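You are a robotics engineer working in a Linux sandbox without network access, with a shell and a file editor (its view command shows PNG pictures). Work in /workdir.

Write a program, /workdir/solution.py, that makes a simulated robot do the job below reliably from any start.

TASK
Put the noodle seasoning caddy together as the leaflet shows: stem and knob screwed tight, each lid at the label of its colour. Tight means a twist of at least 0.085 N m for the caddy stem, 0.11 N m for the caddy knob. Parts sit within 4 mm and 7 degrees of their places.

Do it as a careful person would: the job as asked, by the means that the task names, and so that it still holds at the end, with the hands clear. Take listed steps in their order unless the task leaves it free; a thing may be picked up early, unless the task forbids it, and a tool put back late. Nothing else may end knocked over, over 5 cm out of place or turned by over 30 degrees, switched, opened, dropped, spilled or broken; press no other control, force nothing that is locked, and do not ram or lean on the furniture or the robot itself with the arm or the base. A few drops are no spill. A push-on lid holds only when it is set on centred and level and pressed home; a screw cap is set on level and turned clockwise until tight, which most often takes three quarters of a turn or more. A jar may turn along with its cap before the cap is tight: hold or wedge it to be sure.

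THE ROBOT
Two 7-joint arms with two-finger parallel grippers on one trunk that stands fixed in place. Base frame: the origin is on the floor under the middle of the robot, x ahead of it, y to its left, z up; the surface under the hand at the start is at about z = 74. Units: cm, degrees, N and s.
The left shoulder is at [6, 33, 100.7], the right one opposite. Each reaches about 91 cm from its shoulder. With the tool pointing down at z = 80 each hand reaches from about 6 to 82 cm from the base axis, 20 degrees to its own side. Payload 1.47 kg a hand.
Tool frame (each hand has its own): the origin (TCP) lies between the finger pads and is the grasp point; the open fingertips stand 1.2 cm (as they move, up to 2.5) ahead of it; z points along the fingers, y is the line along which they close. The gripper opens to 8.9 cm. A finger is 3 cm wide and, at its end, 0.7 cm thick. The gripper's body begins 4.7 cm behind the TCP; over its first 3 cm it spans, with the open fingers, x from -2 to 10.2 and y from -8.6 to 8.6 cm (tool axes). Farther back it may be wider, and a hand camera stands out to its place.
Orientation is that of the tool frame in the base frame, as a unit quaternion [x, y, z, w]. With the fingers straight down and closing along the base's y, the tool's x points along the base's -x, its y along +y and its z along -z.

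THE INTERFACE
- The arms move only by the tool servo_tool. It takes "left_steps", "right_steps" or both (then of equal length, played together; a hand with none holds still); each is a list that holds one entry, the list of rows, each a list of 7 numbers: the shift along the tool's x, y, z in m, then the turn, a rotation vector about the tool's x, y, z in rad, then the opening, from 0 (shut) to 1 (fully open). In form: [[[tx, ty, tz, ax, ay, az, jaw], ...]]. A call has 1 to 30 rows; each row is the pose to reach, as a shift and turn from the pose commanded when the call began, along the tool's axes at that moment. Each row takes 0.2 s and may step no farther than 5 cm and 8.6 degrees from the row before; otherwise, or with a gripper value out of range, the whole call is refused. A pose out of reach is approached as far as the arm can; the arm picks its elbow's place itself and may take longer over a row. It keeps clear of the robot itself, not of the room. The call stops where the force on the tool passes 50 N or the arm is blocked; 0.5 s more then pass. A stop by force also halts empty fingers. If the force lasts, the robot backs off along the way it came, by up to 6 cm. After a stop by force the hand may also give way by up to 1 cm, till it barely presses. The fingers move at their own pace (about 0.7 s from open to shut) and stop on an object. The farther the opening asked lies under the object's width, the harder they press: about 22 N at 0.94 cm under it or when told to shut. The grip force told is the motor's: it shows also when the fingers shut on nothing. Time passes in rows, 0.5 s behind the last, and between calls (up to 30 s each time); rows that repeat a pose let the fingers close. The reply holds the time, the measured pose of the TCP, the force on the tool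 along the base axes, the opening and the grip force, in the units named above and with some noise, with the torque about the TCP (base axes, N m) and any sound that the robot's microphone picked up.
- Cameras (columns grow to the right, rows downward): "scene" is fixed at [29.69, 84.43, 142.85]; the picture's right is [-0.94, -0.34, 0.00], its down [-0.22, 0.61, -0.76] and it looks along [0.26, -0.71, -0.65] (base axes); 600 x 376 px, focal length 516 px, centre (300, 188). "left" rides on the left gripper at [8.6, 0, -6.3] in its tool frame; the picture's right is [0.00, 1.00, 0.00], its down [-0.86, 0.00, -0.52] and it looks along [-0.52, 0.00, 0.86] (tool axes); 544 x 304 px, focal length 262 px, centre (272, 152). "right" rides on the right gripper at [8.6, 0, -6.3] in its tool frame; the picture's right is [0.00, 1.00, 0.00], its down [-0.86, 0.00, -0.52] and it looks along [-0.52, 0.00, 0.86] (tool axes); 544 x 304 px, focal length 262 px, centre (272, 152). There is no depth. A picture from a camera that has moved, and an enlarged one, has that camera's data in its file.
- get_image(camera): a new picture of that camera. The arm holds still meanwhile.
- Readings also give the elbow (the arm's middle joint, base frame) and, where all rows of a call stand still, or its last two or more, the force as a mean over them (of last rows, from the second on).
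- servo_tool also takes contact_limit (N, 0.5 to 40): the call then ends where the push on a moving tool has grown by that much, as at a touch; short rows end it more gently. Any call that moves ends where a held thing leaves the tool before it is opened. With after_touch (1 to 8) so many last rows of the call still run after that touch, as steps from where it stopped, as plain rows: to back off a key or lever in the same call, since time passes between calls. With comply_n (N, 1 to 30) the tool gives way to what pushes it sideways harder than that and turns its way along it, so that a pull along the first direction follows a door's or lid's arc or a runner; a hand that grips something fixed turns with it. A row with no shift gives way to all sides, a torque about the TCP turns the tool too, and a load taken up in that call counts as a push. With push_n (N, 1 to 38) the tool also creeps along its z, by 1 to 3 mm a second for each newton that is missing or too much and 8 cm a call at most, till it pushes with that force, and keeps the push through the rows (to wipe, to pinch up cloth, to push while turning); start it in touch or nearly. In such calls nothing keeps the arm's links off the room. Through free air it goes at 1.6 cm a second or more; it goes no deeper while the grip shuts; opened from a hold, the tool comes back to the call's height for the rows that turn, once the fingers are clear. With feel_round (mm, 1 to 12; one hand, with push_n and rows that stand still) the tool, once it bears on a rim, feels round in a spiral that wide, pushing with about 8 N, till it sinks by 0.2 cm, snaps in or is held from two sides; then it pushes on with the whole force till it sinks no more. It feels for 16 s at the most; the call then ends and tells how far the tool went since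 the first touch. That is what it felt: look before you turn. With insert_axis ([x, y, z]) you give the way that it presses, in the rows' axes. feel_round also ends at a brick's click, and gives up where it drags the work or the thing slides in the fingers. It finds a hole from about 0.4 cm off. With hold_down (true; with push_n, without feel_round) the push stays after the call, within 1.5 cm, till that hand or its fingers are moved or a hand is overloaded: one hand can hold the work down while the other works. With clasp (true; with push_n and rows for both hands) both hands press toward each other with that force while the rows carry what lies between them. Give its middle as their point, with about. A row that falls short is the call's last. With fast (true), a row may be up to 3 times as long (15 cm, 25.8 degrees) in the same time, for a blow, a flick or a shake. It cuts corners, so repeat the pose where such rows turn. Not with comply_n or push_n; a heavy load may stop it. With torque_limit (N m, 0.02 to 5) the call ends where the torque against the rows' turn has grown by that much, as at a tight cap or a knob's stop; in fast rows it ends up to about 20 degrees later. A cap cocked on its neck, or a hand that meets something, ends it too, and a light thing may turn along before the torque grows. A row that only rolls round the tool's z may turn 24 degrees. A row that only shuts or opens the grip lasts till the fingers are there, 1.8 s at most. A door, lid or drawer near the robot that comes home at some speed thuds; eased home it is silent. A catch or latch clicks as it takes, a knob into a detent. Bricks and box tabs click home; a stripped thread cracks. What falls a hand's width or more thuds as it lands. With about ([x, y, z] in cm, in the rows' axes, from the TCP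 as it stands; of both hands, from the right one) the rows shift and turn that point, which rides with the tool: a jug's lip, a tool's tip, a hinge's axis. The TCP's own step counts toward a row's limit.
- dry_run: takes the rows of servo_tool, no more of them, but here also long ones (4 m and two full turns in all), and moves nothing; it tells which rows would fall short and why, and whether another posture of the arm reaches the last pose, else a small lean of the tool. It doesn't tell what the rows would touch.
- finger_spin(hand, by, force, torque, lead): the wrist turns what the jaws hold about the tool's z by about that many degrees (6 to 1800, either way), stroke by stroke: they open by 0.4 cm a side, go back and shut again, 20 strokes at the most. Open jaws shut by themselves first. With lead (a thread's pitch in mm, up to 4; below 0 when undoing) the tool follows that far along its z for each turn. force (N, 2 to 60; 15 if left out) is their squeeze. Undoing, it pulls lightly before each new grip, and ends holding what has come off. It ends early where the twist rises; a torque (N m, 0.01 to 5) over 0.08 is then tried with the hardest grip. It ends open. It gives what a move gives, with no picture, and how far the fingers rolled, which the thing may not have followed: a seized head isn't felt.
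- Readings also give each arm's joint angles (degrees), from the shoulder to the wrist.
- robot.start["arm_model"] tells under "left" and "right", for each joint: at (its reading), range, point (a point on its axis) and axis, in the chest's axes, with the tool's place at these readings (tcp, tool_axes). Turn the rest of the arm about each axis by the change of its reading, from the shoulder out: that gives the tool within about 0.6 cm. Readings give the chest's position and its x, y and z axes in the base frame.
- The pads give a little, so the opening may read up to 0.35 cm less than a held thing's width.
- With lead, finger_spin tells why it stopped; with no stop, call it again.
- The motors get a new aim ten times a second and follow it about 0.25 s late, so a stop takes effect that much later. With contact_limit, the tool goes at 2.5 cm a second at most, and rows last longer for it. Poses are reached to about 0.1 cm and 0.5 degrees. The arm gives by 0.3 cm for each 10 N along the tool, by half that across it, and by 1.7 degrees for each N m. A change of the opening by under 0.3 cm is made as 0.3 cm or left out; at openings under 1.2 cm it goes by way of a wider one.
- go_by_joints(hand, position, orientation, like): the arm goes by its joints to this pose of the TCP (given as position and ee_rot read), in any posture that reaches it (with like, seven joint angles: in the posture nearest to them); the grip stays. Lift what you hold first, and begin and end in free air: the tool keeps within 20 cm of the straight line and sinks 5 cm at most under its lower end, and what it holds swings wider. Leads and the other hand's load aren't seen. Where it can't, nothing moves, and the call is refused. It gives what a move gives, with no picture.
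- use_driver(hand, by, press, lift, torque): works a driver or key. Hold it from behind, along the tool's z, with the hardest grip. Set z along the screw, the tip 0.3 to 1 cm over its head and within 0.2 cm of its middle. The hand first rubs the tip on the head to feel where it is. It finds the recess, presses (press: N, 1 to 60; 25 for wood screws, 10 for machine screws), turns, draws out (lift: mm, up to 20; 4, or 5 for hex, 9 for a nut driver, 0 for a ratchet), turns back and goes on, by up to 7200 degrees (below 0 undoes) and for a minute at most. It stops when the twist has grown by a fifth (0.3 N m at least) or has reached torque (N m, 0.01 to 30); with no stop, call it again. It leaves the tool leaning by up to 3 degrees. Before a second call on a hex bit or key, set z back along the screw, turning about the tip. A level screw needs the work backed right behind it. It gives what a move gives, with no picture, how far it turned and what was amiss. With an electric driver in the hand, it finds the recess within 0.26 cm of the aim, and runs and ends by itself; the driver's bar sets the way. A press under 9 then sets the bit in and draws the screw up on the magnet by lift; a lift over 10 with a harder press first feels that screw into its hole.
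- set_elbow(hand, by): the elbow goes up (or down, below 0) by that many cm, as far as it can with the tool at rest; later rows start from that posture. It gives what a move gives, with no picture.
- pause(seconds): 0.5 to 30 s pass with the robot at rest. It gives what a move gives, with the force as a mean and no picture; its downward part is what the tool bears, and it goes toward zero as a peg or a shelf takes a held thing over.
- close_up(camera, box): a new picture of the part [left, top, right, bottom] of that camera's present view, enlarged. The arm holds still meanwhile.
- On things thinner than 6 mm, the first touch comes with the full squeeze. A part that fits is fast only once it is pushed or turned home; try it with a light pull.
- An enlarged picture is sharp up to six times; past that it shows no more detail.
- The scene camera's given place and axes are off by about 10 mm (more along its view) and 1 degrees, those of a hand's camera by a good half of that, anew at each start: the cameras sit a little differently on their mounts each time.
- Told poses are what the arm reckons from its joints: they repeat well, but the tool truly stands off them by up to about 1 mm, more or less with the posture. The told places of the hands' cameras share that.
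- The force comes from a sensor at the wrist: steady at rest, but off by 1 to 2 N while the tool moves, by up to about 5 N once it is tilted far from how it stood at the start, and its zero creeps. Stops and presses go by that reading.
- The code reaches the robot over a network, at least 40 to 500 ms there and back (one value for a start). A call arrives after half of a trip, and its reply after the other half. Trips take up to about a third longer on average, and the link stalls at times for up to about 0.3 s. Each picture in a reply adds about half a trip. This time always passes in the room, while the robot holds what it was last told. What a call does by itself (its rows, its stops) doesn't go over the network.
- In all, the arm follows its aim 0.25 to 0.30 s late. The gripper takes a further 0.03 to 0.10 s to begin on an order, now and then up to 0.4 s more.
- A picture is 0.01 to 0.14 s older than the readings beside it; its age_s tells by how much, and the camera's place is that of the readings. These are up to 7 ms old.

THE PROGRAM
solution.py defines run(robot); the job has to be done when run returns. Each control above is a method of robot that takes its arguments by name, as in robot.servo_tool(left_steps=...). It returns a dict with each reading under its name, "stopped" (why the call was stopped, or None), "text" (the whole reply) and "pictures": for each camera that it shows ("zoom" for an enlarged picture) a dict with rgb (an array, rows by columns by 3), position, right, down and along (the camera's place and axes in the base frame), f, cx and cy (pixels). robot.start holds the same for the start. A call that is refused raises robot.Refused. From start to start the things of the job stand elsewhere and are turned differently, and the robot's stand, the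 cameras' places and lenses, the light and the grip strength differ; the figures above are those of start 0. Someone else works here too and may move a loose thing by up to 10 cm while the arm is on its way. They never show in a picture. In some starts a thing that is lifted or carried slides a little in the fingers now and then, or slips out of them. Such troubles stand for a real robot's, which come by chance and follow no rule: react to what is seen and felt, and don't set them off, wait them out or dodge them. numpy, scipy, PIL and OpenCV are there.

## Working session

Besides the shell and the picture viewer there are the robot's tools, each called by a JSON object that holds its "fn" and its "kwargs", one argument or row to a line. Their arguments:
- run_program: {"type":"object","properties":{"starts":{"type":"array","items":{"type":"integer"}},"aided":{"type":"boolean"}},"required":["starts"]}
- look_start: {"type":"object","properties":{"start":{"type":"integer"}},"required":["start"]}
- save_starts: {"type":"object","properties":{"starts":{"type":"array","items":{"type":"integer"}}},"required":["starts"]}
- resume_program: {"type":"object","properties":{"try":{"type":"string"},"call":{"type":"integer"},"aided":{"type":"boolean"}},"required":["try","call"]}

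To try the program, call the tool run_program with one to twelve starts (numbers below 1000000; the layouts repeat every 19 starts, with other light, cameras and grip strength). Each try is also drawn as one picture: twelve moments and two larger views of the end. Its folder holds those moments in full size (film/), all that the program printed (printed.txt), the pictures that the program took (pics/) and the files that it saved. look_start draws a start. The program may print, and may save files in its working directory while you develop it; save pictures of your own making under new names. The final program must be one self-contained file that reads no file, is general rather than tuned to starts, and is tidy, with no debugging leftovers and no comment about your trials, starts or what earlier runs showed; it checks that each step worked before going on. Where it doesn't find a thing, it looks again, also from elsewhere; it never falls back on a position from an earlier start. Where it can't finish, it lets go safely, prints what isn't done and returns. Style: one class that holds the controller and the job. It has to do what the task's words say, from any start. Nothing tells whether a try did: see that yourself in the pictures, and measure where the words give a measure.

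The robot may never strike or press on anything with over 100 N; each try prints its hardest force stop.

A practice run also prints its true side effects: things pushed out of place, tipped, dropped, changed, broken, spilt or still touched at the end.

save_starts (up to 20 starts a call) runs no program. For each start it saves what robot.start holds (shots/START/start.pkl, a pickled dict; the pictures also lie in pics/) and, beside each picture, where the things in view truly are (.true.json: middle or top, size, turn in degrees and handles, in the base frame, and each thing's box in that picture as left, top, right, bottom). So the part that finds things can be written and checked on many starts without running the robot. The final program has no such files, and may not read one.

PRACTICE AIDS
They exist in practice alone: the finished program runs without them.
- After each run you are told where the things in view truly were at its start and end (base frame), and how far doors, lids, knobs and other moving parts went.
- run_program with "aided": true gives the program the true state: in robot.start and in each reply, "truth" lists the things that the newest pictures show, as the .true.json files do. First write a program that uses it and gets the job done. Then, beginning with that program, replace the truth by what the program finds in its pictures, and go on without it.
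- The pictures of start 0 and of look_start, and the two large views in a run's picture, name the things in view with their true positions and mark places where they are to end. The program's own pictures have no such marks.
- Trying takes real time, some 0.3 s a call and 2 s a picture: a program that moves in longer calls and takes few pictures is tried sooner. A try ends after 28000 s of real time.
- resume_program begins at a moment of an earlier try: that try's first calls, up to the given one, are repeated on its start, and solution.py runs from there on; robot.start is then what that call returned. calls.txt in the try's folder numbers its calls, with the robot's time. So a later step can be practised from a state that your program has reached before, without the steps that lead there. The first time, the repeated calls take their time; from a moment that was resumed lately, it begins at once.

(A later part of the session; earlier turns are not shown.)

```bash
cd /workdir && diff -r src_bak_0930 src
```

```text
diff -r src_bak_0930/4_find.py src/4_find.py
3a4
> PERCHING = ("stem", "knob", "pot", *PAINTS)  # the parts that can be found on the caddy if they fall onto it
150a152,158
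> def is_propped(thing):
>     """Whether a part rests on something. On the bare table a spoon lies level on its head, or with its bowl down."""
>     if thing.kind == "spoon":
>         return not (-0.04 < thing.pose[2, 2] < 0.24 and thing.pose[2, 3] < TABLE + 1.9)
>     return carry(thing.pose, corners_of(thing.kind))[:, 2].min() > TABLE + 0.9
> 
> 
152c160
<     """Whether a thing's colour shows at its place. unseen is the answer if no view shows a good part of that."""
---
>     """Whether a thing's colour shows at its place. unseen is the answer if no view can tell."""
153a162
>     faint = colour in ("metal", "paper") or colour == "glass" and is_propped(thing)
156c165
<         if colour not in ("metal", "paper") and in_picture(view, project(view, corners)).all():
---
>         if not faint and in_picture(view, project(view, corners)).all():
179a189,190
>         doubt += sum(outside(solids_of("tray", thing.pose)[0]) == 0
>                      for thing in known if thing.kind == "tray" and kind in PERCHING)
196,200d206
< 
< 
< def is_propped(thing):
<     """Whether a spoon lies on something. On the bare table it lies level on its head, or with its bowl down."""
<     return thing.kind == "spoon" and not (-0.04 < thing.pose[2, 2] < 0.24 and thing.pose[2, 3] < TABLE + 1.9)
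diff -r src_bak_0930/6_plan.py src/6_plan.py
14,15c14,15
< STANDING_GRIPS = {"stem": (1.6, [8.6]), "knob": (3.6, [1.0]), "pot": (5.4, [3.4, 4.4, 5.3]),
<                   **dict.fromkeys(PAINTS, (5.5, [0.6]))}
---
> STANDING_GRIPS = {"stem": (1.6, [8.6]), "knob": (3.6, [1.0, 1.9]), "pot": (5.4, [3.4, 4.4, 5.3]),
>                   **dict.fromkeys(PAINTS, (5.5, [0.6, 1.0]))}
47a48,73
> def find_perched(views, kind, caddy):
>     """Finds a part that has fallen onto the caddy, by letting it down there in all places and attitudes; or None.
> 
>     caddy holds the tray, and then the parts that are in their places.
>     """
>     heights, hiders = skyline([piece for thing in caddy for piece in columns(thing)])[0], hiders_of(caddy[0], caddy)
> 
>     def let_down(turned, place):
>         pose = shifted(turned, place - heart_of(thing_at(kind, turned)))
>         corners = carry(pose, corners_of(kind))
>         below = heights[tuple(((corners[:, :2] - FINE_CORNER) / FINE).astype(int).T)]
>         return shifted(pose, ((below - corners[:, 2]).max() - 0.5) * UP)
> 
>     def credit(match):
>         return match.support * min(sum(len(points) for _, points, _, _ in match.matches) / 150, 1)
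> 
>     span = np.linspace(-8.66, 8.66, 7)
>     starts = [let_down(frame(turn=tilt * heading(yaw)), place) for place in carry(caddy[0].pose, lattice(span, span, [0]))
>               for tilt in (0, 40, 90, 140, 180) for yaw in range(0, 360 if tilt % 180 else 1, 30)]
>     best = max((fit(views, kind, start, anyhow(0.8, 8), hiders) for start in starts if height_of(kind, start) < 10),
>                key=credit)
>     best = fit(views, kind, best.pose, anyhow(0.2, 3), hiders)
>     found = thing_at(kind, rested(kind, best.pose))
>     return found if credit(best) > 0.55 and is_there(views, found, caddy, kind not in PAINTS) else None
> 
> 
108c134
<     """With the hand leaning well over, a part can be fetched from far off, but not be put in its place."""
---
>     """Grips that lean well over, or take a small part high up, can fetch it but not put it in its place."""
111c137
<                  1 - 0.008 * abs(lean) - 0.08 * rank, abs(lean) < (1 if kind in TWISTS else 30))
---
>                  1 - 0.008 * abs(lean) - 0.08 * rank, abs(lean) < (1 if kind in TWISTS else 30) and (kind == "pot" or not rank))
diff -r src_bak_0930/8_look.py src/8_look.py
86,87c86,89
<             if self.calibrated and index >= min(len(self.refuted), 2) and not self.recognise(views):
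<                 break
---
>             if self.calibrated and index >= min(len(self.refuted), 2):
>                 missing = self.recognise(views)
>                 if not missing:
>                     break
91a94,95
>         elif set(missing) & set(PERCHING):
>             self.search_caddy(set(missing) & set(PERCHING))
141,143c145,147
<     def inspect(self, thing):
<         """Looks closely at a thing from the two sides from which it shows best."""
<         middle, options = pieces_of(thing).mean(axis=0), {}
---
>     def close_views(self, thing, middle, radius, count):
>         """So many pictures enlarged round a thing's middle, from the sides from which it shows best."""
>         options = {}
153c157
<         for _ in range(2):
---
>         for _ in range(count):
158c162
<             views.append(self.look(hand, middle, 8.5 if thing.kind == "stem" else 6.5))
---
>             views.append(self.look(hand, middle, radius))
159a164,168
>         return views
> 
>     def inspect(self, thing):
>         """Makes sure how a part rests."""
>         views = self.close_views(thing, pieces_of(thing).mean(axis=0), 8.5 if thing.kind == "stem" else 6.5, 2)
163c172,173
<         if twin or result.support < (0.42 if is_there(views, found, others, False) else 0.58):
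---
>         in_tray = thing.kind in PERCHING and abs(carry(np.linalg.inv(self.tray.pose), heart_of(found))[:2]).max() < 9
>         if twin or in_tray or result.support < (0.42 if is_there(views, found, others, False) else 0.58):
169a180,188
> 
>     def search_caddy(self, kinds):
>         """Looks whether missing parts of these kinds have fallen onto the caddy."""
>         views = self.close_views(self.tray, self.tray.pose[:3, 3] + 5 * UP, 13, 4)
>         self.find_tray(views)
>         caddy = [self.tray] + [seat for seat in self.seats if seat.filled]
>         for thing in filter(None, (find_perched(views, kind, caddy) for kind in kinds)):
>             thing.checked = True
>             self.loose.append(thing)
diff -r src_bak_0930/9_job.py src/9_job.py
16a17,18
>                 if stance != "lying":  # the fingers come straight down, so they have to pass a tilted part's flanks
>                     taking *= ramp(abs(tools[:, 2, 1] - way.pose[2, 1] * thing.pose[2, 2]), 0.4, 0.1)
234c236
<         (width, (height,)), needed = STANDING_GRIPS[seat.kind], TWISTS[seat.kind]
---
>         (width, (height, *_)), needed = STANDING_GRIPS[seat.kind], TWISTS[seat.kind]
```

```bash
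cd /workdir && cp dev/final_0930.py solution.py && cat src/6_plan.py src/8_look.py
```

```text
# ---------------------------------------------------------------- choosing grips

MARGINS = np.array([0.0, 0.1, 0.25, 0.5, 0.8, 1.2, 1.8])
FINE, FINE_CORNER, FINE_CELLS = 0.1, np.array([0.0, -65.0]), (1150, 1500)
SPINS = np.array([frame(turn=angle * UP) for angle in range(0, 360, 10)])
BALL = np.vstack([circle(7 * np.cos(dip), -7 * np.sin(dip), 12) for dip in (0, 0.5, 1.0, 1.4)])

HOVER, ELBOW_LIMIT, BLOCK_SHIFT = 9.0, -37.0, 3.8
TWISTS = {"stem": 0.085, "knob": 0.11}
PUSHED = (*PAINTS, "spoon")
# For each part: how far above its seat it can first touch, and how far above it counts as in.
ENTRIES = {"stem": (1.1, 0.85), "knob": (1.1, 1.15), "pot": (1.5, 0.5), "lid": (0.8, 0.3), "spoon": (SPOON_LENGTH, 0.6)}
# For each part that stands: its width, and the heights at which the fingertips may take it, best first.
STANDING_GRIPS = {"stem": (1.6, [8.6]), "knob": (3.6, [1.0, 1.9]), "pot": (5.4, [3.4, 4.4, 5.3]),
                  **dict.fromkeys(PAINTS, (5.5, [0.6, 1.0]))}

# For each part that has fallen: where the fingertips take it, along the table from its origin and above the table.
FALLEN_GRIPS = {("stem", "lying"): (-8.0, 0.2), ("knob", "lying"): (-2.2, 0.9), ("knob", "upturned"): (0, 0.4),
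                ("pot", "lying"): (-4.6, 1.7), ("pot", "upturned"): (0, 3.6),
                **{(paint, "upturned"): (0, 0.2) for paint in PAINTS}}
QUARTER_TURN = {"upturned": "lying", "lying": "standing"}


def columns(thing):
    """Convex pieces that between them hold a thing."""
    if thing.kind == "leaflet":
        return [carry(thing.pose, lattice((0.53 * z - 0.8, 19.3), (-21, 21), [z])) for z in range(1, 28)]
    return solids_of(thing.kind, thing.pose) + [carry(thing.pose, loop) for _, loop in SHAPES[thing.kind].marks]


def skyline(pieces):
    """For each margin, a map of the height under which a point comes that close to one of the pieces."""
    maps = np.full((len(MARGINS) - 1, *FINE_CELLS), TABLE + 0.1, np.float32)
    for piece in sorted(pieces, key=lambda piece: piece[:, 2].max()):
        hull = cv2.convexHull(np.round((piece[:, :2] - FINE_CORNER) / FINE)[:, ::-1].astype(np.int32))
        for heights, margin in zip(maps, MARGINS[1:]):
            cv2.fillConvexPoly(heights, hull, piece[:, 2].max() + margin)
            cv2.polylines(heights, [hull], True, piece[:, 2].max() + margin, int(2 * margin / FINE))
    return maps


def clearance(sky, points):
    """The widest margin that each set of points keeps. What is clear also has a clear way straight up."""
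    cells = np.round((points[..., :2] - FINE_CORNER) / FINE).astype(int).clip(0, np.array(FINE_CELLS) - 1)
    return MARGINS[(sky[:, cells[..., 0], cells[..., 1]] < points[..., 2]).all(axis=-1).sum(axis=0)]


def find_perched(views, kind, caddy):
    """Finds a part that has fallen onto the caddy, by letting it down there in all places and attitudes; or None.

    caddy holds the tray, and then the parts that are in their places.
    """
    heights, hiders = skyline([piece for thing in caddy for piece in columns(thing)])[0], hiders_of(caddy[0], caddy)

    def let_down(turned, place):
        pose = shifted(turned, place - heart_of(thing_at(kind, turned)))
        corners = carry(pose, corners_of(kind))
        below = heights[tuple(((corners[:, :2] - FINE_CORNER) / FINE).astype(int).T)]
        return shifted(pose, ((below - corners[:, 2]).max() - 0.5) * UP)

    def credit(match):
        return match.support * min(sum(len(points) for _, points, _, _ in match.matches) / 150, 1)

    span = np.linspace(-8.66, 8.66, 7)
    starts = [let_down(frame(turn=tilt * heading(yaw)), place) for place in carry(caddy[0].pose, lattice(span, span, [0]))
              for tilt in (0, 40, 90, 140, 180) for yaw in range(0, 360 if tilt % 180 else 1, 30)]
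    best = max((fit(views, kind, start, anyhow(0.8, 8), hiders) for start in starts if height_of(kind, start) < 10),
               key=credit)
    best = fit(views, kind, best.pose, anyhow(0.2, 3), hiders)
    found = thing_at(kind, rested(kind, best.pose))
    return found if credit(best) > 0.55 and is_there(views, found, caddy, kind not in PAINTS) else None


def carry_all(poses, points):
    return points @ poses[:, :3, :3].transpose(0, 2, 1) + poses[:, None, :3, 3]


def hand_clearance(hand, poses, fingers, sky, slack=0.0):
    """The margin that hand and wrist keep at each pose; none if the elbow swings out toward the wall."""
    arm = posture(hand, poses)
    wrist = (arm.joints[:, :, None] + BALL).reshape(len(poses), -1, 3)
    points = np.hstack([carry_all(poses, fingers), carry_all(poses, BODY) - 0.5 * UP, wrist])
    return clearance(sky, points) * (arm.elbow[:, 1] > ELBOW_LIMIT - slack)


def sight(sky, poses, thing):
    """For each tool pose, the share of a thing's pieces to which the camera has a free line."""
    points, lenses = pieces_of(thing)[:, None], (poses @ LENS)[:, None, None, :3, 3]
    return (clearance(sky, points + np.linspace(0.05, 0.7, 30)[:, None] * (lenses - points)) > 0).mean(axis=1)


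def merits(hand, poses, fingers, sky):
    """How good these tool poses are, by the room round the hand and the ease of the arm; 0 is unfit."""
    arm, spare = posture(hand, poses), spare_reach(hand, poses)
    near = dot(arm.joints[:, 1] - SHOULDER[hand], arm.outward)[:, 0] < 16
    able = (spare > 0.8) & (abs(arm.roll) < 158) & (arm.bend > 20) & ~near
    ease = (1 - 0.3 * ramp(abs(arm.roll), 110, 160) - 0.02 * abs(arm.roll) / 160
            - 0.2 * ramp(spare, 2.5, 0.8) - 0.3 * ramp(arm.bend, 40, 20))
    result = np.zeros(len(poses))
    if able.any():
        result[able] = ease[able] * np.sqrt(np.minimum(hand_clearance(hand, poses[able], fingers, sky), 1.2) / 1.2)
    return result


def repeats(poses, earlier):
    """For each tool pose, how many of the earlier ones are much like it, as seen from above."""
    marks = np.array([(0, 0, 0), (8, 0, -8)])
    return sum(np.linalg.norm((carry_all(poses, marks) - carry(pose, marks))[..., :2], axis=-1).max(axis=1) < 3.5
               for pose in earlier)


def pinch(point, width, lean, turn=0, side=0):
    """The tool with the ends of its pads at a point, its fingers swung toward +x by lean."""
    pose = frame(turn=(side, 0, 0)) @ tool_pose((0, 0, 0), turn, (lean, 0))
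    toward_lower_corner = np.clip(-pose[2, 0] / 0.38, -0.9, 0.9)
    return shifted(pose, point - carry(pose, (toward_lower_corner, 0, fingertip(width))))


def above_table(poses, fingers, most=None):
    """The tool poses, raised as far as is needed to keep the fingers off the table, but by no more than most."""
    poses = poses.copy()
    lowest = (poses[..., 2, :3] @ fingers.T).min(axis=-1) + poses[..., 2, 3]
    poses[..., 2, 3] += np.clip(TABLE + 0.2 - lowest, 0, most)
    return poses


def grip(pose, width, slack, worth, seats=False, short=0.0):
    """A way to hold a part. seats: it can be put in its place so, and is then let go that far short."""
    return SimpleNamespace(pose=pose, width=width, opening=width + slack, worth=worth - 0.15 * (slack <= 1),
                           seats=seats, short=short, fingers=finger_points(width + slack, width))


def standing_grips(kind):
    """Grips that lean well over, or take a small part high up, can fetch it but not put it in its place."""
    width, heights = STANDING_GRIPS[kind]
    return [grip(pinch((height + 0.012 * abs(lean)) * UP, width, lean), width, slack,
                 1 - 0.008 * abs(lean) - 0.08 * rank, abs(lean) < (1 if kind in TWISTS else 30) and (kind == "pot" or not rank))
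            for rank, height in enumerate(heights) for lean in (0, 8, -8, 16, -16, 26, -26, 36, 46, 56)
            for slack in (2.2, 1.0)]


def fallen_grips(kind, stance):
    """With the hand leaning well over, a part can be given a quarter turn; other grips only move it."""
    width, (along, height) = STANDING_GRIPS[kind][0], FALLEN_GRIPS[kind, stance]
    leans = (50, 58, 64, 42, 34, 0, 18, -18, -34, -50) + (-58, -64, -42) * (stance == "upturned")
    rest = np.linalg.inv(resting_pose(kind, stance))
    return [grip(rest @ above_table(pinch(np.array([along, 0, TABLE + height]), width, lean, turn, side),
                                    finger_points(width)),
                 width, slack, 1 - 0.002 * abs(abs(lean) - 50) - 0.015 * abs(side))
            for lean in leans for turn in (0, 180) for side in (0, 12, -12, 26, -26) for slack in (2.2, 1.0)]


def face_grips():
    """Grips by its two faces for a lid that stands on its rim. Set down aslant, it tips over the right way up."""
    top = frame((0.9, 0, LID_HEIGHT / 2), (0, 90, 0))
    return [grip(frame(turn=lean * UP) @ top @ pinch(np.zeros(3), LID_HEIGHT, 0, turn), LID_HEIGHT, slack,
                 1 - 0.005 * abs(lean))
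            for lean in (0, 15, -15, 30, -30, 45, -45) for turn in (90, -90) for slack in (2.2, 1.0)]


def cross_grip(along, height, width, slack, lean, turn, side, seats=False):
    """A grip across a spoon's head or shank, worth the less the less far the pads reach past its axis."""
    pose = pinch(np.array([along, 0, TABLE + height]), width, lean, turn, side)
    pose = np.linalg.inv(resting_pose("spoon", "lying")) @ above_table(pose, finger_points(width + slack, width))
    x, _, z = carry(np.linalg.inv(pose), np.outer(np.linspace(*(0.3, 1.7) if width > 1 else (-5, -1.1), 15), UP)).T
    purchase = np.max(fingertip(width) - z, where=abs(x) < 1.5, initial=0)
    skew = abs(wrap(2 * turn)) / 2
    worth = ramp(purchase, 0.2, 0.6) * (1 - 0.008 * abs(side) - 0.004 * abs(lean - 40 * seats) - 0.012 * skew)
    short = 0.2 - carry(pose, finger_points(width))[:, 2].min()
    return grip(pose, width, slack, worth * (1 if width > 1 else 0.75), seats, short)


def end_grip(aside, slack, turn, side):
    """A grip on the two ends of a spoon's head, with one finger just over the shank."""
    pose = frame((-0.56, 0, TABLE + 1.42), (side, 0, 0)) @ tool_pose((0, aside, fingertip(2.8)), turn + 90)
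    worth = 0.7 - 0.004 * abs(side) - 0.15 * abs(aside) - 0.004 * abs(wrap(2 * turn))
    return grip(np.linalg.inv(resting_pose("spoon", "lying")) @ pose, 2.8, slack, worth)


def spoon_grips():
    """With the hand leaning well over, a spoon can be turned upright. All manner of other grips can move it."""
    grips = [cross_grip(-1.2, 0, 2.5, slack, lean, 0, side, True)
             for lean in (40, 50, 32) for side in (0, 8, -8) for slack in (1.8, 0.9)]
    for index, spread in enumerate(np.random.default_rng(0).uniform(-1, 1, (700, 5))):
        along, height, lean, skew, side = spread * abs(spread) ** 0.3 * (1.15, 0.7, 45, 24, 38)
        slack, turn = (0.9, skew / 2.5) if index % 3 == 0 else (1.8, skew)
        grips += [cross_grip(along - 0.9, max(height, 0), 2.5, slack, lean, turn + 180 * (index % 2), side),
                  cross_grip(along + 3.5, 0, 0.3, slack, lean, turn + 180 * (index % 2), side),
                  end_grip(along, slack, turn / 2 + 180 * (index % 2), side)]
    return grips


@cache
def grips_for(kind, stance):
    """All ways to hold a part that rests so, best first."""
    if kind == "spoon":
        grips = spoon_grips()
    elif kind == "block":
        grips = [grip(pinch(5.5 * UP, 6.0, lean, turn), 6.0, 2.2, 1 - 0.008 * abs(lean))
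                 for lean in (0, 13, -13, 26, -26) for turn in (0, 180)]
    elif kind in PAINTS and stance == "lying":
        grips = face_grips()
    else:
        grips = standing_grips(kind) if stance == "standing" else fallen_grips(kind, stance)
    return sorted((way for way in grips if way.worth > 0.1), key=lambda way: -way.worth)


def sides(kind, stance):
    """The turns about its axis under which a thing offers the same grips."""
    return SPINS[:1] if stance == "lying" or kind == "block" else SPINS


def under(seat):
    """The seats that a seat rests on."""
    return [seat.base, *under(seat.base)] if seat and seat.base else []


def best_of(plans):
    return max(filter(None, plans), key=lambda plan: plan.worth, default=None)


    # ---- knowing where things are

    def things(self):
        """Everything on the table, the parts that are in their places included."""
        placed = [seat for seat in self.seats if seat.filled]
        return [self.tray] * bool(self.tray) + self.loose + placed

    def room(self, hand, *without, slack=0.0):
        """The skyline that a hand has to clear: the things, the parked hand, and a possible wall at the right."""
        things = self.things()
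        places = [thing.pose for thing in things] + ([self.load.origin] if self.load else [])
        wall = min([-33] + [place[1, 3] for place in places]) - 12 - slack
        arm = np.array([(x, y, 200.0) for x, y in PARKED_ARMS[OTHER[hand]]])
        fences = [lattice((0, 114), (-64, wall), [200]), arm - slack * np.array([1, MIRROR[hand], 0])]
        return skyline(fences + [piece for thing in things if not any(thing is other for other in without)
                                 for piece in columns(thing)])

    def place_tray(self, pose):
        self.tray.pose = pose
        for seat in self.seats:
            seat.pose = pose @ seat.place

    def sweep(self, shift):
        """Pictures of the whole table from above."""
        views = []
        for hand in ("right", "left"):
            self.park(OTHER[hand])
            for x, y in SURVEY[hand] + np.array(shift):
                yaw = bearing(np.array([x, y, 0]) - SHOULDER[hand])
                self.jump(hand, within_reach(hand, tool_pose((x, y, 110), yaw, 28 * heading(yaw)[:2]), 1.5))
                if self.jaw[hand] < OPEN:
                    self.set_jaw(hand, OPEN)
                views.append(self.look(hand))
        return views

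    def find_tray(self, views):
        """Finds the tray, with the parts that it holds, where it was or else anywhere."""
        def fit_at(pose):
            hiders = [solid for seat in self.seats if seat.filled for solid in solids_of(seat.kind, pose @ seat.place)]
            return fit(views, "tray", pose, on_table(0.4, 2), hiders)

        fits = [fit_at(self.tray.pose)] if self.seats else []
        if not fits or fits[0].support < 0.6:
            guesses = candidates(views, *caddy_probes(self.seats) if self.seats else PROBES["tray"])
            fits += [fit_at(resting_pose("tray", "standing", *place)) for score, place in guesses
                     if score > 0.85 * guesses[0][0] > 0]
        best = best_fit(fits) if fits else None
        if not best or best.support < (0.4 if self.calibrated else 0.15):
            return False
        self.tray = self.tray or thing_at("tray", best.pose)
        self.place_tray(best.pose)
        return True

    def review_seats(self, views):
        """Sees which pots have their lids and which lids their spoons: one may have dropped in or come out."""
        for seat in reversed(self.seats):
            covered = any(other.filled and other.base is seat for other in self.seats)
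            if seat.kind in PUSHED and seat.base.filled and not covered:
                seat.filled = is_there(views, seat, [other for other in self.seats if other.filled], seat.filled)
                seat.done &= seat.filled

    def recognise(self, views):
        """Renews the list of things from these views, and gives the kinds that they don't show."""
        for view in views:
            view.pose = view.told @ self.mount[view.hand]
        if not self.find_tray(views):
            return ["tray"]
        self.review_seats(views)
        wanted = Counter(["leaflet", "block", *PARTS]) - Counter(seat.kind for seat in self.seats if seat.filled)
        sure, self.loose = [thing for thing in self.loose if thing.checked], []
        found = find_all(views, wanted.elements(), self.things(), self.refuted, self.calibrated, self.setbacks > 0)
        for thing in found:
            same = [old for old in sure if old.kind == thing.kind and gap(heart_of(old), heart_of(thing)) < 0.7]
            self.loose.append(same[0] if same else thing)
        return list((wanted - Counter(thing.kind for thing in self.loose)).elements())

    def survey(self):
        """Finds all things anew, looking from other places too if some are missing or have been mistaken."""
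        views = []
        for index, shift in enumerate(((0, 0), (-7, -9), (-5, 9))):
            views += self.sweep(shift)
            if not self.calibrated and not {"tray", "leaflet"} & set(self.recognise(views)):
                for hand in HANDS:
                    self.calibrate(hand)
                self.calibrated = True
            if self.calibrated and index >= min(len(self.refuted), 2):
                missing = self.recognise(views)
                if not missing:
                    break
        if not self.calibrated:
            raise RuntimeError("the tray and the leaflet aren't both to be seen")
        if not self.seats:
            self.lay_out_seats(views)
        elif set(missing) & set(PERCHING):
            self.search_caddy(set(missing) & set(PERCHING))

    def calibrate(self, hand):
        """Measures how the hand's camera sits, on the tray or on the lids, whichever lies better for it."""
        marks = [thing for thing in self.things() if thing.kind in (PAINTS if hand == "right" else ["tray"])]
        target = min(marks or [self.tray], key=lambda thing: gap(thing.pose[:, 3], (46, -5)))
        middle, outward = target.pose[:3, 3] + 1.5 * UP, bearing(target.pose[:3, 3] - SHOULDER[hand])
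        views, sky, yields = [], self.room(hand), np.arange(0, 30, 4)
        for roll, distance, lean, way in CALIBRATION:
            leans = lean * heading(outward + way)[:2] - np.outer(yields, heading(outward)[:2])
            poses = np.array([viewpoint(middle, outward + roll, lean, distance) for lean in leans])
            poses = within_reach(hand, poses, 1.0)
            worth = self.rate(hand, poses, finger_points(OPEN), sky) * 0.96 ** yields
            if worth.any():
                self.travel(hand, poses[worth.argmax()], OPEN)
                views.append(self.look(hand, middle, 10.5))
        marks = [thing for thing in marks + [target] * (not marks) if gap(thing.pose[:, 3], middle) < 14]
        mount = camera_mount(views, marks, self.things())
        if mount is None:
            raise RuntimeError(f"the {hand} camera's views don't agree")
        self.mount[hand] = mount

    def lay_out_seats(self, views):
        """The places of all parts, in the leaflet's order."""
        rings = list(zip(RINGS, label_colours(views, self.tray.pose)))
        places = [("stem", TRAY_TOP * UP), ("knob", (TRAY_TOP + STEM_SHOULDER) * UP)]
        places += [("pot", ring) for ring, _ in rings]
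        places += [(paint, ring + (POT_HEIGHT - LID_PLUG) * UP) for ring, paint in rings]
        places += [("spoon", ring + (POT_HEIGHT - LID_PLUG + LID_HEIGHT) * UP) for ring, _ in rings]
        for kind, place in places:
            below = [seat for seat in self.seats if gap(seat.place[:, 3], place) < 1]
            self.seats.append(SimpleNamespace(kind=kind, place=frame(place), base=below[-1] if below else None,
                                              filled=False, done=False, turned=0))
        self.place_tray(self.tray.pose)
        self.beyond_parts = outside([middle_of(thing) for thing in self.things()])
        for thing in self.loose:
            thing.checked = thing.kind != "spoon"

    def refit(self, thing, view, shift):
        """Corrects a thing's place from a close view, and tells whether the view shows it."""
        hiders, freedoms = hiders_of(thing, self.things()), sliding(thing, shift)
        if self.load:
            hiders += solids_of(self.load.kind, self.load_pose())
        if thing.kind in PAINTS:  # its size tells how far off it is better than its height does
            freedoms = np.vstack([freedoms, anyhow(0.12, 0)[2]])
        result = fit([view], thing.kind, thing.pose, freedoms, hiders)
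        if result.support > 0.4:
            thing.pose = shifted(result.pose, (thing.pose[2, 3] - result.pose[2, 3]) * UP)
        return result.support > 0.4

    def close_views(self, thing, middle, radius, count):
        """So many pictures enlarged round a thing's middle, from the sides from which it shows best."""
        options = {}
        for hand in HANDS:
            outward = heading(bearing(middle - SHOULDER[hand]))[:2]
            poses = np.array([viewpoint(middle, yaw, lean * heading(yaw)[:2] + reach * outward, 27)
                              for yaw in range(0, 360, 30) for lean in (0, 18) for reach in (0, 15, 30)])
            worth = self.rate(hand, poses, finger_points(OPEN), self.room(hand))
            options[hand] = poses, worth * (0.02 + sight(self.room(hand, thing), poses, thing) ** 2)
        hand = max(HANDS, key=lambda hand: np.sort(options[hand][1])[-12:].mean() * (0.8 if hand in self.parked else 1))
        (poses, worth), views = options[hand], []
        lenses = (poses @ LENS)[:, :3, 3]
        for _ in range(count):
            best = worth.argmax()
            if not worth[best]:
                raise RuntimeError(f"the {name_of(thing.kind)} is out of reach")
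            self.travel(hand, poses[best], OPEN)
            views.append(self.look(hand, middle, radius))
            worth *= 0.05 + ramp(np.linalg.norm(lenses - lenses[best], axis=1), 3, 16)
        return views

    def inspect(self, thing):
        """Makes sure how a part rests."""
        views = self.close_views(thing, pieces_of(thing).mean(axis=0), 8.5 if thing.kind == "stem" else 6.5, 2)
        result = identify(views, thing, hiders_of(thing, self.things()))
        found, others = thing_at(thing.kind, result.pose), [other for other in self.things() if other is not thing]
        twin = any(other.kind == thing.kind and gap(heart_of(other), heart_of(found)) < 1.5 for other in others)
        in_tray = thing.kind in PERCHING and abs(carry(np.linalg.inv(self.tray.pose), heart_of(found))[:2]).max() < 9
        if twin or in_tray or result.support < (0.42 if is_there(views, found, others, False) else 0.58):
            self.refuted.append(thing)
            raise RuntimeError(f"the {name_of(thing.kind)} isn't where it seemed to be")
        thing.pose = result.pose
        if thing.kind == "pot" and stance_of(thing) == "standing" and not self.feels_open(thing):
            thing.pose = thing.pose @ turned_over("pot")
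        thing.checked = True

    def search_caddy(self, kinds):
        """Looks whether missing parts of these kinds have fallen onto the caddy."""
        views = self.close_views(self.tray, self.tray.pose[:3, 3] + 5 * UP, 13, 4)
        self.find_tray(views)
        caddy = [self.tray] + [seat for seat in self.seats if seat.filled]
        for thing in filter(None, (find_perched(views, kind, caddy) for kind in kinds)):
            thing.checked = True
            self.loose.append(thing)

    def feels_open(self, pot):
        """Feels with the shut fingers whether a pot's upper end is its mouth."""
        tools = np.vstack([pot.pose @ SPINS @ pinch((POT_HEIGHT - 0.7) * UP, 0, lean) for lean in (0, 13, 26)])
        worth = {hand: self.rate(hand, tools, finger_points(0), self.room(hand, pot)) for hand in HANDS}
        hand = max(HANDS, key=lambda hand: worth[hand].max() * (0.8 if hand in self.parked else 1))
        if not worth[hand].any():
            return True
        self.travel(hand, shifted(tools[worth[hand].argmax()], 3 * UP), 0)
        touched = self.feel_down(hand, 3, 0.3)
        self.rise(hand, 4, 1.5)
        return not touched

    def load_pose(self):
        return self.tool(self.load.hand) @ self.load.pose

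    def see_load(self):
        """Measures how the held part sits in the fingers, and tells whether it showed there."""
        load, tool, pose = self.load, self.tool(self.load.hand), self.load_pose()
        corners = np.vstack(solids_of(load.kind, pose))
        views = [self.look(load.hand, middle_of(thing_at(load.kind, pose)), 1.2 + 0.5 * np.ptp(corners, axis=0).max())]
        if load.kind == "stem":
            views.append(self.look(load.hand, pose[:3, 3], 2.6))
        result = fit_held(views, load.kind, pose, tool)
        if result.support > 0.3:
            load.pose = np.linalg.inv(tool) @ result.pose
        return result.support > 0.3

    def see_tray(self, hand):
        """Follows the tray, which shifts as it is worked on and may have been moved."""
        view = self.look(hand)
        view.blockers += solids_of(self.load.kind, self.load_pose())
        if not self.find_tray([view]):
            raise RuntimeError("the tray isn't where it was")
```

```bash
cd /workdir && cat src/9_job.py
```

```text
    # ---- planning

    def plan(self, thing, goals, goal_worth=1.0, seat=None):
        """The best hand and grip for taking a thing to one of the goal poses, or None."""
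        best, stance = None, stance_of(thing)
        for hand in HANDS:
            sky = self.room(hand, thing, *under(seat))
            for way in grips_for(thing.kind, stance):
                enough, worth = best.worth if best else 0, way.worth
                if worth <= enough or seat and not way.seats:
                    continue
                tools = above_table(thing.pose @ sides(thing.kind, stance) @ way.pose, way.fingers, 0.8)
                taking = self.rate(hand, tools, way.fingers, sky)
                if worth * taking.max() <= enough:
                    continue
                taking *= 0.3 + 0.7 * sight(sky, shifted(tools, HOVER * UP), thing)
                if stance != "lying":  # the fingers come straight down, so they have to pass a tilted part's flanks
                    taking *= ramp(abs(tools[:, 2, 1] - way.pose[2, 1] * thing.pose[2, 2]), 0.4, 0.1)
                ends = shifted(goals, way.short * bool(seat) * UP) @ way.pose
                ends = ends if seat else above_table(ends, way.fingers, 0.8)
                putting = goal_worth * self.rate(hand, ends, way.fingers, sky)
                worth *= taking.max() * putting.max()
                if worth > enough:
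                    best = SimpleNamespace(worth=worth, hand=hand, way=way, thing=thing, seat=seat,
                                           side=SPINS[taking.argmax()], goal=goals[putting.argmax()])
        return best

    def free_places(self, thing, stance):
        """Poses on the table for a thing, each with its worth by the room round it and the way to it."""
        cells = np.argwhere(self.beyond_parts[::10, ::10] == 0) * 10
        poses = np.array([resting_pose(thing.kind, stance, *CORNER + CELL * cell, yaw)
                          for cell in cells for yaw in (range(0, 360, 30) if stance == "lying" else [0])])
        footprint = carry_all(poses, corners_of(thing.kind)[::4])[..., :2]
        bare = (self.room("left")[0] < TABLE + 0.2).astype(np.uint8)
        room = FINE * cv2.distanceTransform(bare, cv2.DIST_L2, 3)
        room = room[tuple(((footprint - FINE_CORNER) / FINE).astype(int).T)]
        beyond = self.beyond_parts[tuple(((footprint - CORNER) / CELL).astype(int).clip(0, np.array(CELLS) - 1).T)]
        distances = np.linalg.norm(poses[:, :3, 3] - thing.pose[:3, 3], axis=1)
        worth = ramp(room.min(axis=0), 0.7, 4) * (beyond.max(axis=0) < 2) * (1 - 0.006 * distances)
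        return poses[worth > 0], worth[worth > 0]

    def plan_moving(self, thing, stance):
        """A plan for setting a thing down in that stance, at a place from which it can well be taken on."""
        poses, worth = self.free_places(thing, stance)
        if len(poses) and stance in STANCES[thing.kind]:
            way, sky = grips_for(thing.kind, stance)[0], self.room("left", thing)
            worth *= 0.05 + np.max([merits("left", poses @ side @ way.pose, way.fingers, sky)
                                    for side in sides(thing.kind, stance)[::6]], axis=0)
        spins = sides(thing.kind, stance)[::3]
        best = np.argsort(-worth)[:240 // len(spins)]
        goals = (poses[best, None] @ spins).reshape(-1, 4, 4)
        return self.plan(thing, goals, np.repeat(worth[best], len(spins))) if len(best) else None

    def plan_advance(self, thing, seat):
        """A plan for seating a part, or for turning it toward upright if it has fallen."""
        if stance_of(thing) == STANCES[thing.kind][0]:
            return self.plan(thing, seat.pose @ SPINS, seat=seat)
        return self.plan_moving(thing, QUARTER_TURN[stance_of(thing)])

    def plan_shifting(self, things):
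        return best_of(self.plan_moving(thing, stance_of(thing)) for thing in things)

    def plan_sliding(self, part):
        """A plan for sliding the spoon block a little away from a part beside it, if it is still in its place."""
        for block in (thing for thing in self.loose if thing.kind == "block" and not self.block_slid):
            along, across, _ = carry(np.linalg.inv(block.pose), middle_of(part))
            goal = block.pose @ frame((0, -BLOCK_SHIFT * np.sign(across), 0))
            footprint = carry(goal, lattice(range(-9, 10), range(-3, 4), [0.5]))
            if abs(along) < 15 and abs(across) < 13 and clearance(self.room("right", block), footprint) > 0.25:
                return self.plan(block, goal[None])
        return None

    def next_plan(self, seats):
        """What to move next so that one of these seats gets its part."""
        kinds = {seat.kind for seat in seats}
        for thing in self.loose:
            if not thing.checked and thing.kind in STANCES:
                self.inspect(thing)
        parts = [thing for thing in self.loose if thing.kind in kinds]
        if not parts:
            raise RuntimeError(f"no {name_of(seats[0].kind)} is to be seen")
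        clearing = self.plan_shifting([thing for thing in self.loose if is_propped(thing) and not thing.moved])
        if clearing:
            return clearing
        direct = best_of(self.plan_advance(part, seat) for part in parts for seat in seats if part.kind == seat.kind)
        if direct and direct.worth > 0.3 or direct and direct.thing.moved and direct.worth > 0.1:
            return direct
        shifting = self.plan_shifting([part for part in parts if not part.moved] or parts)
        if direct and not (shifting and shifting.worth > 2 * direct.worth and "spoon" in kinds):
            return direct
        neighbours = [thing for thing in self.loose if thing.kind in STANCES and thing.kind not in kinds
                      and min(gap(middle_of(thing), middle_of(part)) for part in parts) < 11]
        plan = shifting or self.plan_shifting(neighbours)
        if not plan or plan.worth < 0.08:
            plan = best_of(map(self.plan_sliding, parts)) or plan
        if not plan:
            raise RuntimeError(f"no grip reaches the {name_of(seats[0].kind)}")
        return plan

    # ---- handling

    def take(self, plan):
        """Picks a part up. Gives up, to plan anew, if a last close look shows that there is no room for the grip."""
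        hand, way, thing = plan.hand, plan.way, plan.thing
        thing.pose = thing.pose @ plan.side
        self.travel(hand, within_reach(hand, shifted(thing.pose @ way.pose, HOVER * UP)), way.opening)
        view = self.look(hand)
        for other in self.things():
            if gap(middle_of(other), middle_of(thing)) < 22 and not is_there([view], other, self.things(), True):
                other.checked = False
                raise RuntimeError(f"the {name_of(other.kind)} has been moved")
        sky, size = self.room(hand, thing), np.ptp(corners_of(thing.kind), axis=0).max()
        thing.checked = False
        self.tried[hand].append(thing.pose @ way.pose)
        seen = self.refit(thing, self.look(hand, middle_of(thing), 1.5 + size / 2), 0.4)
        if not seen and sight(sky, self.tool(hand)[None], thing)[0] > 0.5:
            raise RuntimeError(f"the {name_of(thing.kind)} isn't where it was")
        goal = above_table(thing.pose @ way.pose, way.fingers)
        if not hand_clearance(hand, goal[None], way.fingers, sky, slack=1.0)[0]:
            thing.checked = True
            return False
        self.settle(hand, shifted(goal, 0.6 * HOVER * UP), (0, 0, 2))
        if self.feel_down(hand, self.tool(hand)[2, 3] - goal[2, 3], 0.45) and self.tool(hand)[2, 3] > goal[2, 3] + 0.25:
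            raise RuntimeError(f"the fingers met something on their way to the {name_of(thing.kind)}")
        held = abs(self.set_jaw(hand, 0) - way.width) < (0.45 if plan.seat else 0.9)
        pose = np.linalg.inv(self.tool(hand)) @ thing.pose
        if thing.kind == "spoon":  # the pads turn it into line with them
            pose = frame(turn=-wrap(4 * bearing(pose[:3, 2])) / 4 * UP) @ pose
        if held and way.width < 1:
            self.rise(hand, HOVER, 1.0)
            view = self.look(hand, middle_of(thing), 6)
            held = fit([view], thing.kind, thing.pose, sliding(thing, 0.3)).support < 0.6
        if not held:
            self.set_jaw(hand, way.opening)
            raise RuntimeError(f"the fingers missed the {name_of(thing.kind)}")
        self.loose = [other for other in self.loose if other is not thing]
        self.load = SimpleNamespace(hand=hand, kind=thing.kind, way=way, origin=thing.pose, pose=pose)
        return True

    def let_go(self):
        """Opens the fingers, and gives the pose in which the part is left."""
        pose, load, self.load = self.load_pose(), self.load, None
        self.set_jaw(load.hand, load.way.width + 1.0)
        return pose

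    def tool_for(self, pose, lift=0.0):
        """The tool's pose that has the held part at this pose, or that much above it."""
        return shifted(pose, lift * UP) @ np.linalg.inv(self.load.pose)

    def set_down(self, goal):
        """Sets the held part on the table."""
        hand, kind = self.load.hand, self.load.kind
        self.travel(hand, within_reach(hand, self.tool_for(goal, 4)))
        if self.load.way.width > 1:
            self.see_load()
        self.move(hand, self.tool_for(goal, 3), 1.0)
        self.feel_down(hand, 3.8, 0.3, 3.0)
        thing = thing_at(kind, shifted(goal, (self.let_go() - goal)[:3, 3] * (1, 1, 0)), moved=True)
        if stance_of(thing) not in STANCES[kind]:  # it tips over
            thing.pose = resting_pose(kind, "standing", *carry(thing.pose, -2.3 * UP)[:2])
        self.loose.append(thing)
        self.rise(hand, HOVER, 1.5)

    def slide_to(self, goal):
        """Slides the held spoon block along the table."""
        hand, self.block_slid = self.load.hand, True
        self.move(hand, shifted(self.tool(hand), BLOCK_SHIFT * unit(goal[:3, 3] - self.load.origin[:3, 3])), 0.5)
        self.loose.append(thing_at("block", self.let_go()))
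        self.rise(hand, HOVER, 1.5)

    def best_spin(self, seat, spin):
        """Which way round the held part goes in most easily. The way chosen before is kept if it will do."""
        load = self.load
        tools = self.tool_for(seat.pose @ SPINS, load.way.short)
        worth = self.rate(load.hand, tools, load.way.fingers, self.room(load.hand, *under(seat)))
        if seat.kind in TWISTS:
            worth *= ramp(abs(posture(load.hand, tools).roll - 110), 150, 0)
        if not worth.any():
            raise RuntimeError(f"the {name_of(seat.kind)} can't be put in its place with this grip")
        return worth.argmax() if spin is None or worth[spin] < 0.5 * worth.max() else spin

    def aim(self, seat, lift):
        """Holds the part that high over its seat, by sight."""
        hand, spin = self.load.hand, None
        for _ in range(4):
            spin = self.best_spin(seat, spin)
            self.travel(hand, within_reach(hand, self.tool_for(seat.pose @ SPINS[spin], lift + 2.5)))
            if not self.see_load():
                raise RuntimeError(f"the {name_of(seat.kind)} doesn't show in the fingers")
            if seat.kind != "spoon":
                self.see_tray(hand)
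            if gap(self.load_pose()[:, 3], seat.pose[:, 3]) < 1.5 and angle_between(self.load_pose()[:3, 2], UP) < 3:
                break
        if seat.kind == "spoon":
            self.move(hand, self.tool_for(seat.pose @ SPINS[spin], lift + 0.3), 1.0)
            self.see_load()
        if seat.kind in ("knob", "spoon"):
            if self.refit(seat.base, self.look(hand, seat.pose[:3, 3], 4.5), 0.12 if seat.kind == "knob" else 0.3):
                seat.pose[:2, 3] = seat.base.pose[:2, 3]
            elif seat.kind == "spoon":
                raise RuntimeError(f"the {name_of(seat.base.kind)} isn't where it was")
        lower_end = carry(self.load.pose, corners_of(seat.kind)[:, 2].min() * UP)
        self.settle(hand, self.tool_for(seat.pose @ SPINS[spin], lift), lower_end)

    def fit_in(self, seat):
        """Lowers the held part into its seat, feeling for the way in if it lands on the edge."""
        hand, (entry, leeway) = self.load.hand, ENTRIES.get(seat.kind, ENTRIES["lid"])

        def height():
            return self.load_pose()[2, 3] - seat.pose[2, 3] - self.load.way.short

        for attempt in range(3):
            self.aim(seat, entry + 0.6)
            if seat.kind == "spoon":
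                self.feel_down(hand, height(), 0.25, 2.5)
            else:
                self.feel_down(hand, height() + 0.5)
                if height() > leeway or attempt:
                    self.wiggle_in(hand)
                self.press(hand, 5 if seat.kind in TWISTS else 9)
            if height() < leeway:
                return
            self.rise(hand, entry + 1 - height(), 1.0)
        raise RuntimeError(f"the {name_of(seat.kind)} won't go into its place")

    def start_thread(self, seat):
        """Gives the held part its first turn about its own axis, so that it stands when it is let go."""
        hand, width = self.load.hand, self.load.way.width
        seat.pose[:2, 3], self.load = self.load_pose()[:2, 3], None
        tool = np.linalg.inv(seat.pose) @ self.tool(hand)
        self.servo(hand, [seat.pose @ frame(turn=-angle * UP) @ tool for angle in range(8, 241, 8)], push_n=5)
        self.set_jaw(hand, width + 0.8)

    def screw_tight(self, hand, seat):
        """Spins a part down its thread and tries it with a measured twist. One that binds too early is cocked."""
        (width, (height, *_)), needed = STANDING_GRIPS[seat.kind], TWISTS[seat.kind]
        yaw = yaw_and_lean(self.tool(hand))[0]
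        self.settle(hand, pinch(seat.pose[:3, 3] + (height + 0.5) * UP, width, 0, yaw))
        for _ in range(6):
            if abs(self.set_jaw(hand, 0) - width) > 0.5:
                seat.filled = False
                raise RuntimeError(f"the {name_of(seat.kind)} isn't in its place")
            reply = self.call("finger_spin", hand=hand, by=1080, force=15, torque=1.2 * needed, lead=1)
            self.jaw[hand] = self.readings[hand + "_opening"]
            seat.turned += abs(reply["fingers rolled"])
            if reply["stopped"] and seat.turned > 720 and self.twist(hand, 1.5 * needed) > 1.25 * needed:
                return
        raise RuntimeError(f"the {name_of(seat.kind)} doesn't come tight")

    def twist(self, hand, torque):
        """Turns the part clockwise up to that torque, bearing down so that the tray stays. Gives the torque reached."""
        here, opening = self.tool(hand), self.jaw[hand]
        if posture(hand, here).roll < -100:
            self.move(hand, here @ frame(turn=-90 * UP))
        self.set_jaw(hand, 0)
        self.rise(hand, -0.25)
        rest, reached = self.readings[hand + "_moment"][2], 0.0
        for _ in range(45):
            self.servo(hand, [self.tool(hand) @ frame(turn=0.8 * UP)] * 2)
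            reached = max(reached, self.readings[hand + "_moment"][2] - rest)
            if reached > torque:
                break
        self.set_jaw(hand, opening)
        return reached

    def push_home(self, hand, seat):
        """Presses on a part's top with the shut fingers, and feels by its height whether it is home."""
        self.rise(hand, 4.5, 1.5)
        self.set_jaw(hand, 0)
        points = carry(self.tool(hand), finger_points(0))
        tip = points[points[:, 2] < points[:, 2].min() + 0.15].mean(axis=0) * (1, 1, 0) + points[:, 2].min() * UP
        home = shifted(self.tool(hand), seat.pose[:3, 3] + corners_of(seat.kind)[:, 2].max() * UP - tip)
        self.settle(hand, shifted(home, 1.6 * UP))
        self.feel_down(hand, 2.4)
        if self.tool(hand)[2, 3] > home[2, 3] + 0.2:
            self.wiggle_in(hand)
        if not -0.5 < self.tool(hand)[2, 3] - home[2, 3] < 0.25:
            raise RuntimeError(f"the {name_of(seat.kind)} isn't home")

    def make_fast(self, hand, seat):
        (self.screw_tight if seat.kind in TWISTS else self.push_home)(hand, seat)
        seat.done = True
        self.rise(hand, HOVER, 1.5)

    def return_to(self, seat, hand="left"):
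        """Goes back to a part that is in its seat, to make it fast."""
        width, (height, *_) = STANDING_GRIPS[seat.kind] if seat.kind in TWISTS else (2.5, [SPOON_HEAD])
        tools = seat.pose @ SPINS @ pinch((height + 0.5) * UP, width, 0)
        goal = tools[self.rate(hand, tools, finger_points(width + 2), self.room(hand, seat, *under(seat))).argmax()]
        self.travel(hand, within_reach(hand, shifted(goal, 4.5 * UP)), width + 2)
        if seat.kind in TWISTS and self.feel_down(hand, 4.5, 0.45):
            raise RuntimeError(f"the fingers met something on their way to the {name_of(seat.kind)}")
        self.make_fast(hand, seat)

    def carry_out(self, plan):
        hand, seat = plan.hand, plan.seat
        if not self.take(plan):
            return
        if seat:
            self.fit_in(seat)
            seat.filled = True
            if seat.kind in TWISTS:
                self.start_thread(seat)
            else:
                self.let_go()
            if seat.kind in ("stem", "knob", "spoon"):
                self.make_fast(hand, seat)
            else:
                seat.done = True
                self.rise(hand, HOVER, 1.5)
        elif plan.thing.kind == "block":
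            self.slide_to(plan.goal)
        else:
            self.set_down(plan.goal)

    # ---- the whole job

    def free_hands(self):
        """Puts back what is held, and opens any fingers that may still be on something."""
        if self.load and not self.attempt(self.set_down, self.load.origin) and self.load:
            self.feel_down(self.load.hand, self.tool(self.load.hand)[2, 3] - TABLE, 0.45, 3.0)
            self.let_go()
        for hand in HANDS:
            if self.jaw[hand] == 0:
                self.set_jaw(hand, self.readings[hand + "_opening"] + 1.0)

    def open_seats(self):
        """The unfinished seats of the leaflet's first step that has any; of like ones, the farthest."""
        for kinds in (["stem"], ["knob"], ["pot"], PAINTS, ["spoon"]):
            seats = [seat for seat in self.seats if seat.kind in kinds and not seat.done]
            seats.sort(key=lambda seat: (not seat.filled, -gap(seat.pose[:, 3], SHOULDER["left"])))
            if seats:
                return seats[:1] if len(kinds) == 1 else seats
        return []

    def work(self):
        """Looks where everything is, goes on with the job from there, and looks it over at the end."""
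        self.free_hands()
        self.survey()
        for _ in range(50):
            seats = self.open_seats()
            if not seats:
                return
            if seats[0].filled:
                self.return_to(seats[0])
            else:
                self.carry_out(self.next_plan(seats))
            if not self.open_seats():
                self.survey()

    def attempt(self, step, *arguments):
        """Runs a step, and tells whether it went through."""
        try:
            step(*arguments)
        except (RuntimeError, self.robot.Refused) as trouble:
            print("Setback:", trouble)
            self.setbacks += 1
            return False
        return True

    def build(self):
        while self.setbacks < 20 and not self.attempt(self.work):
            pass
        self.attempt(self.free_hands)
        for hand in HANDS:
            self.attempt(self.park, hand)
        missing = [seat.kind for seat in self.seats if not seat.done] if self.seats else PARTS
        print("Not done: " + ", ".join(map(name_of, missing)) if missing else "The caddy is put together.")


def run(robot):
    CaddyBuilder(robot).build()
```

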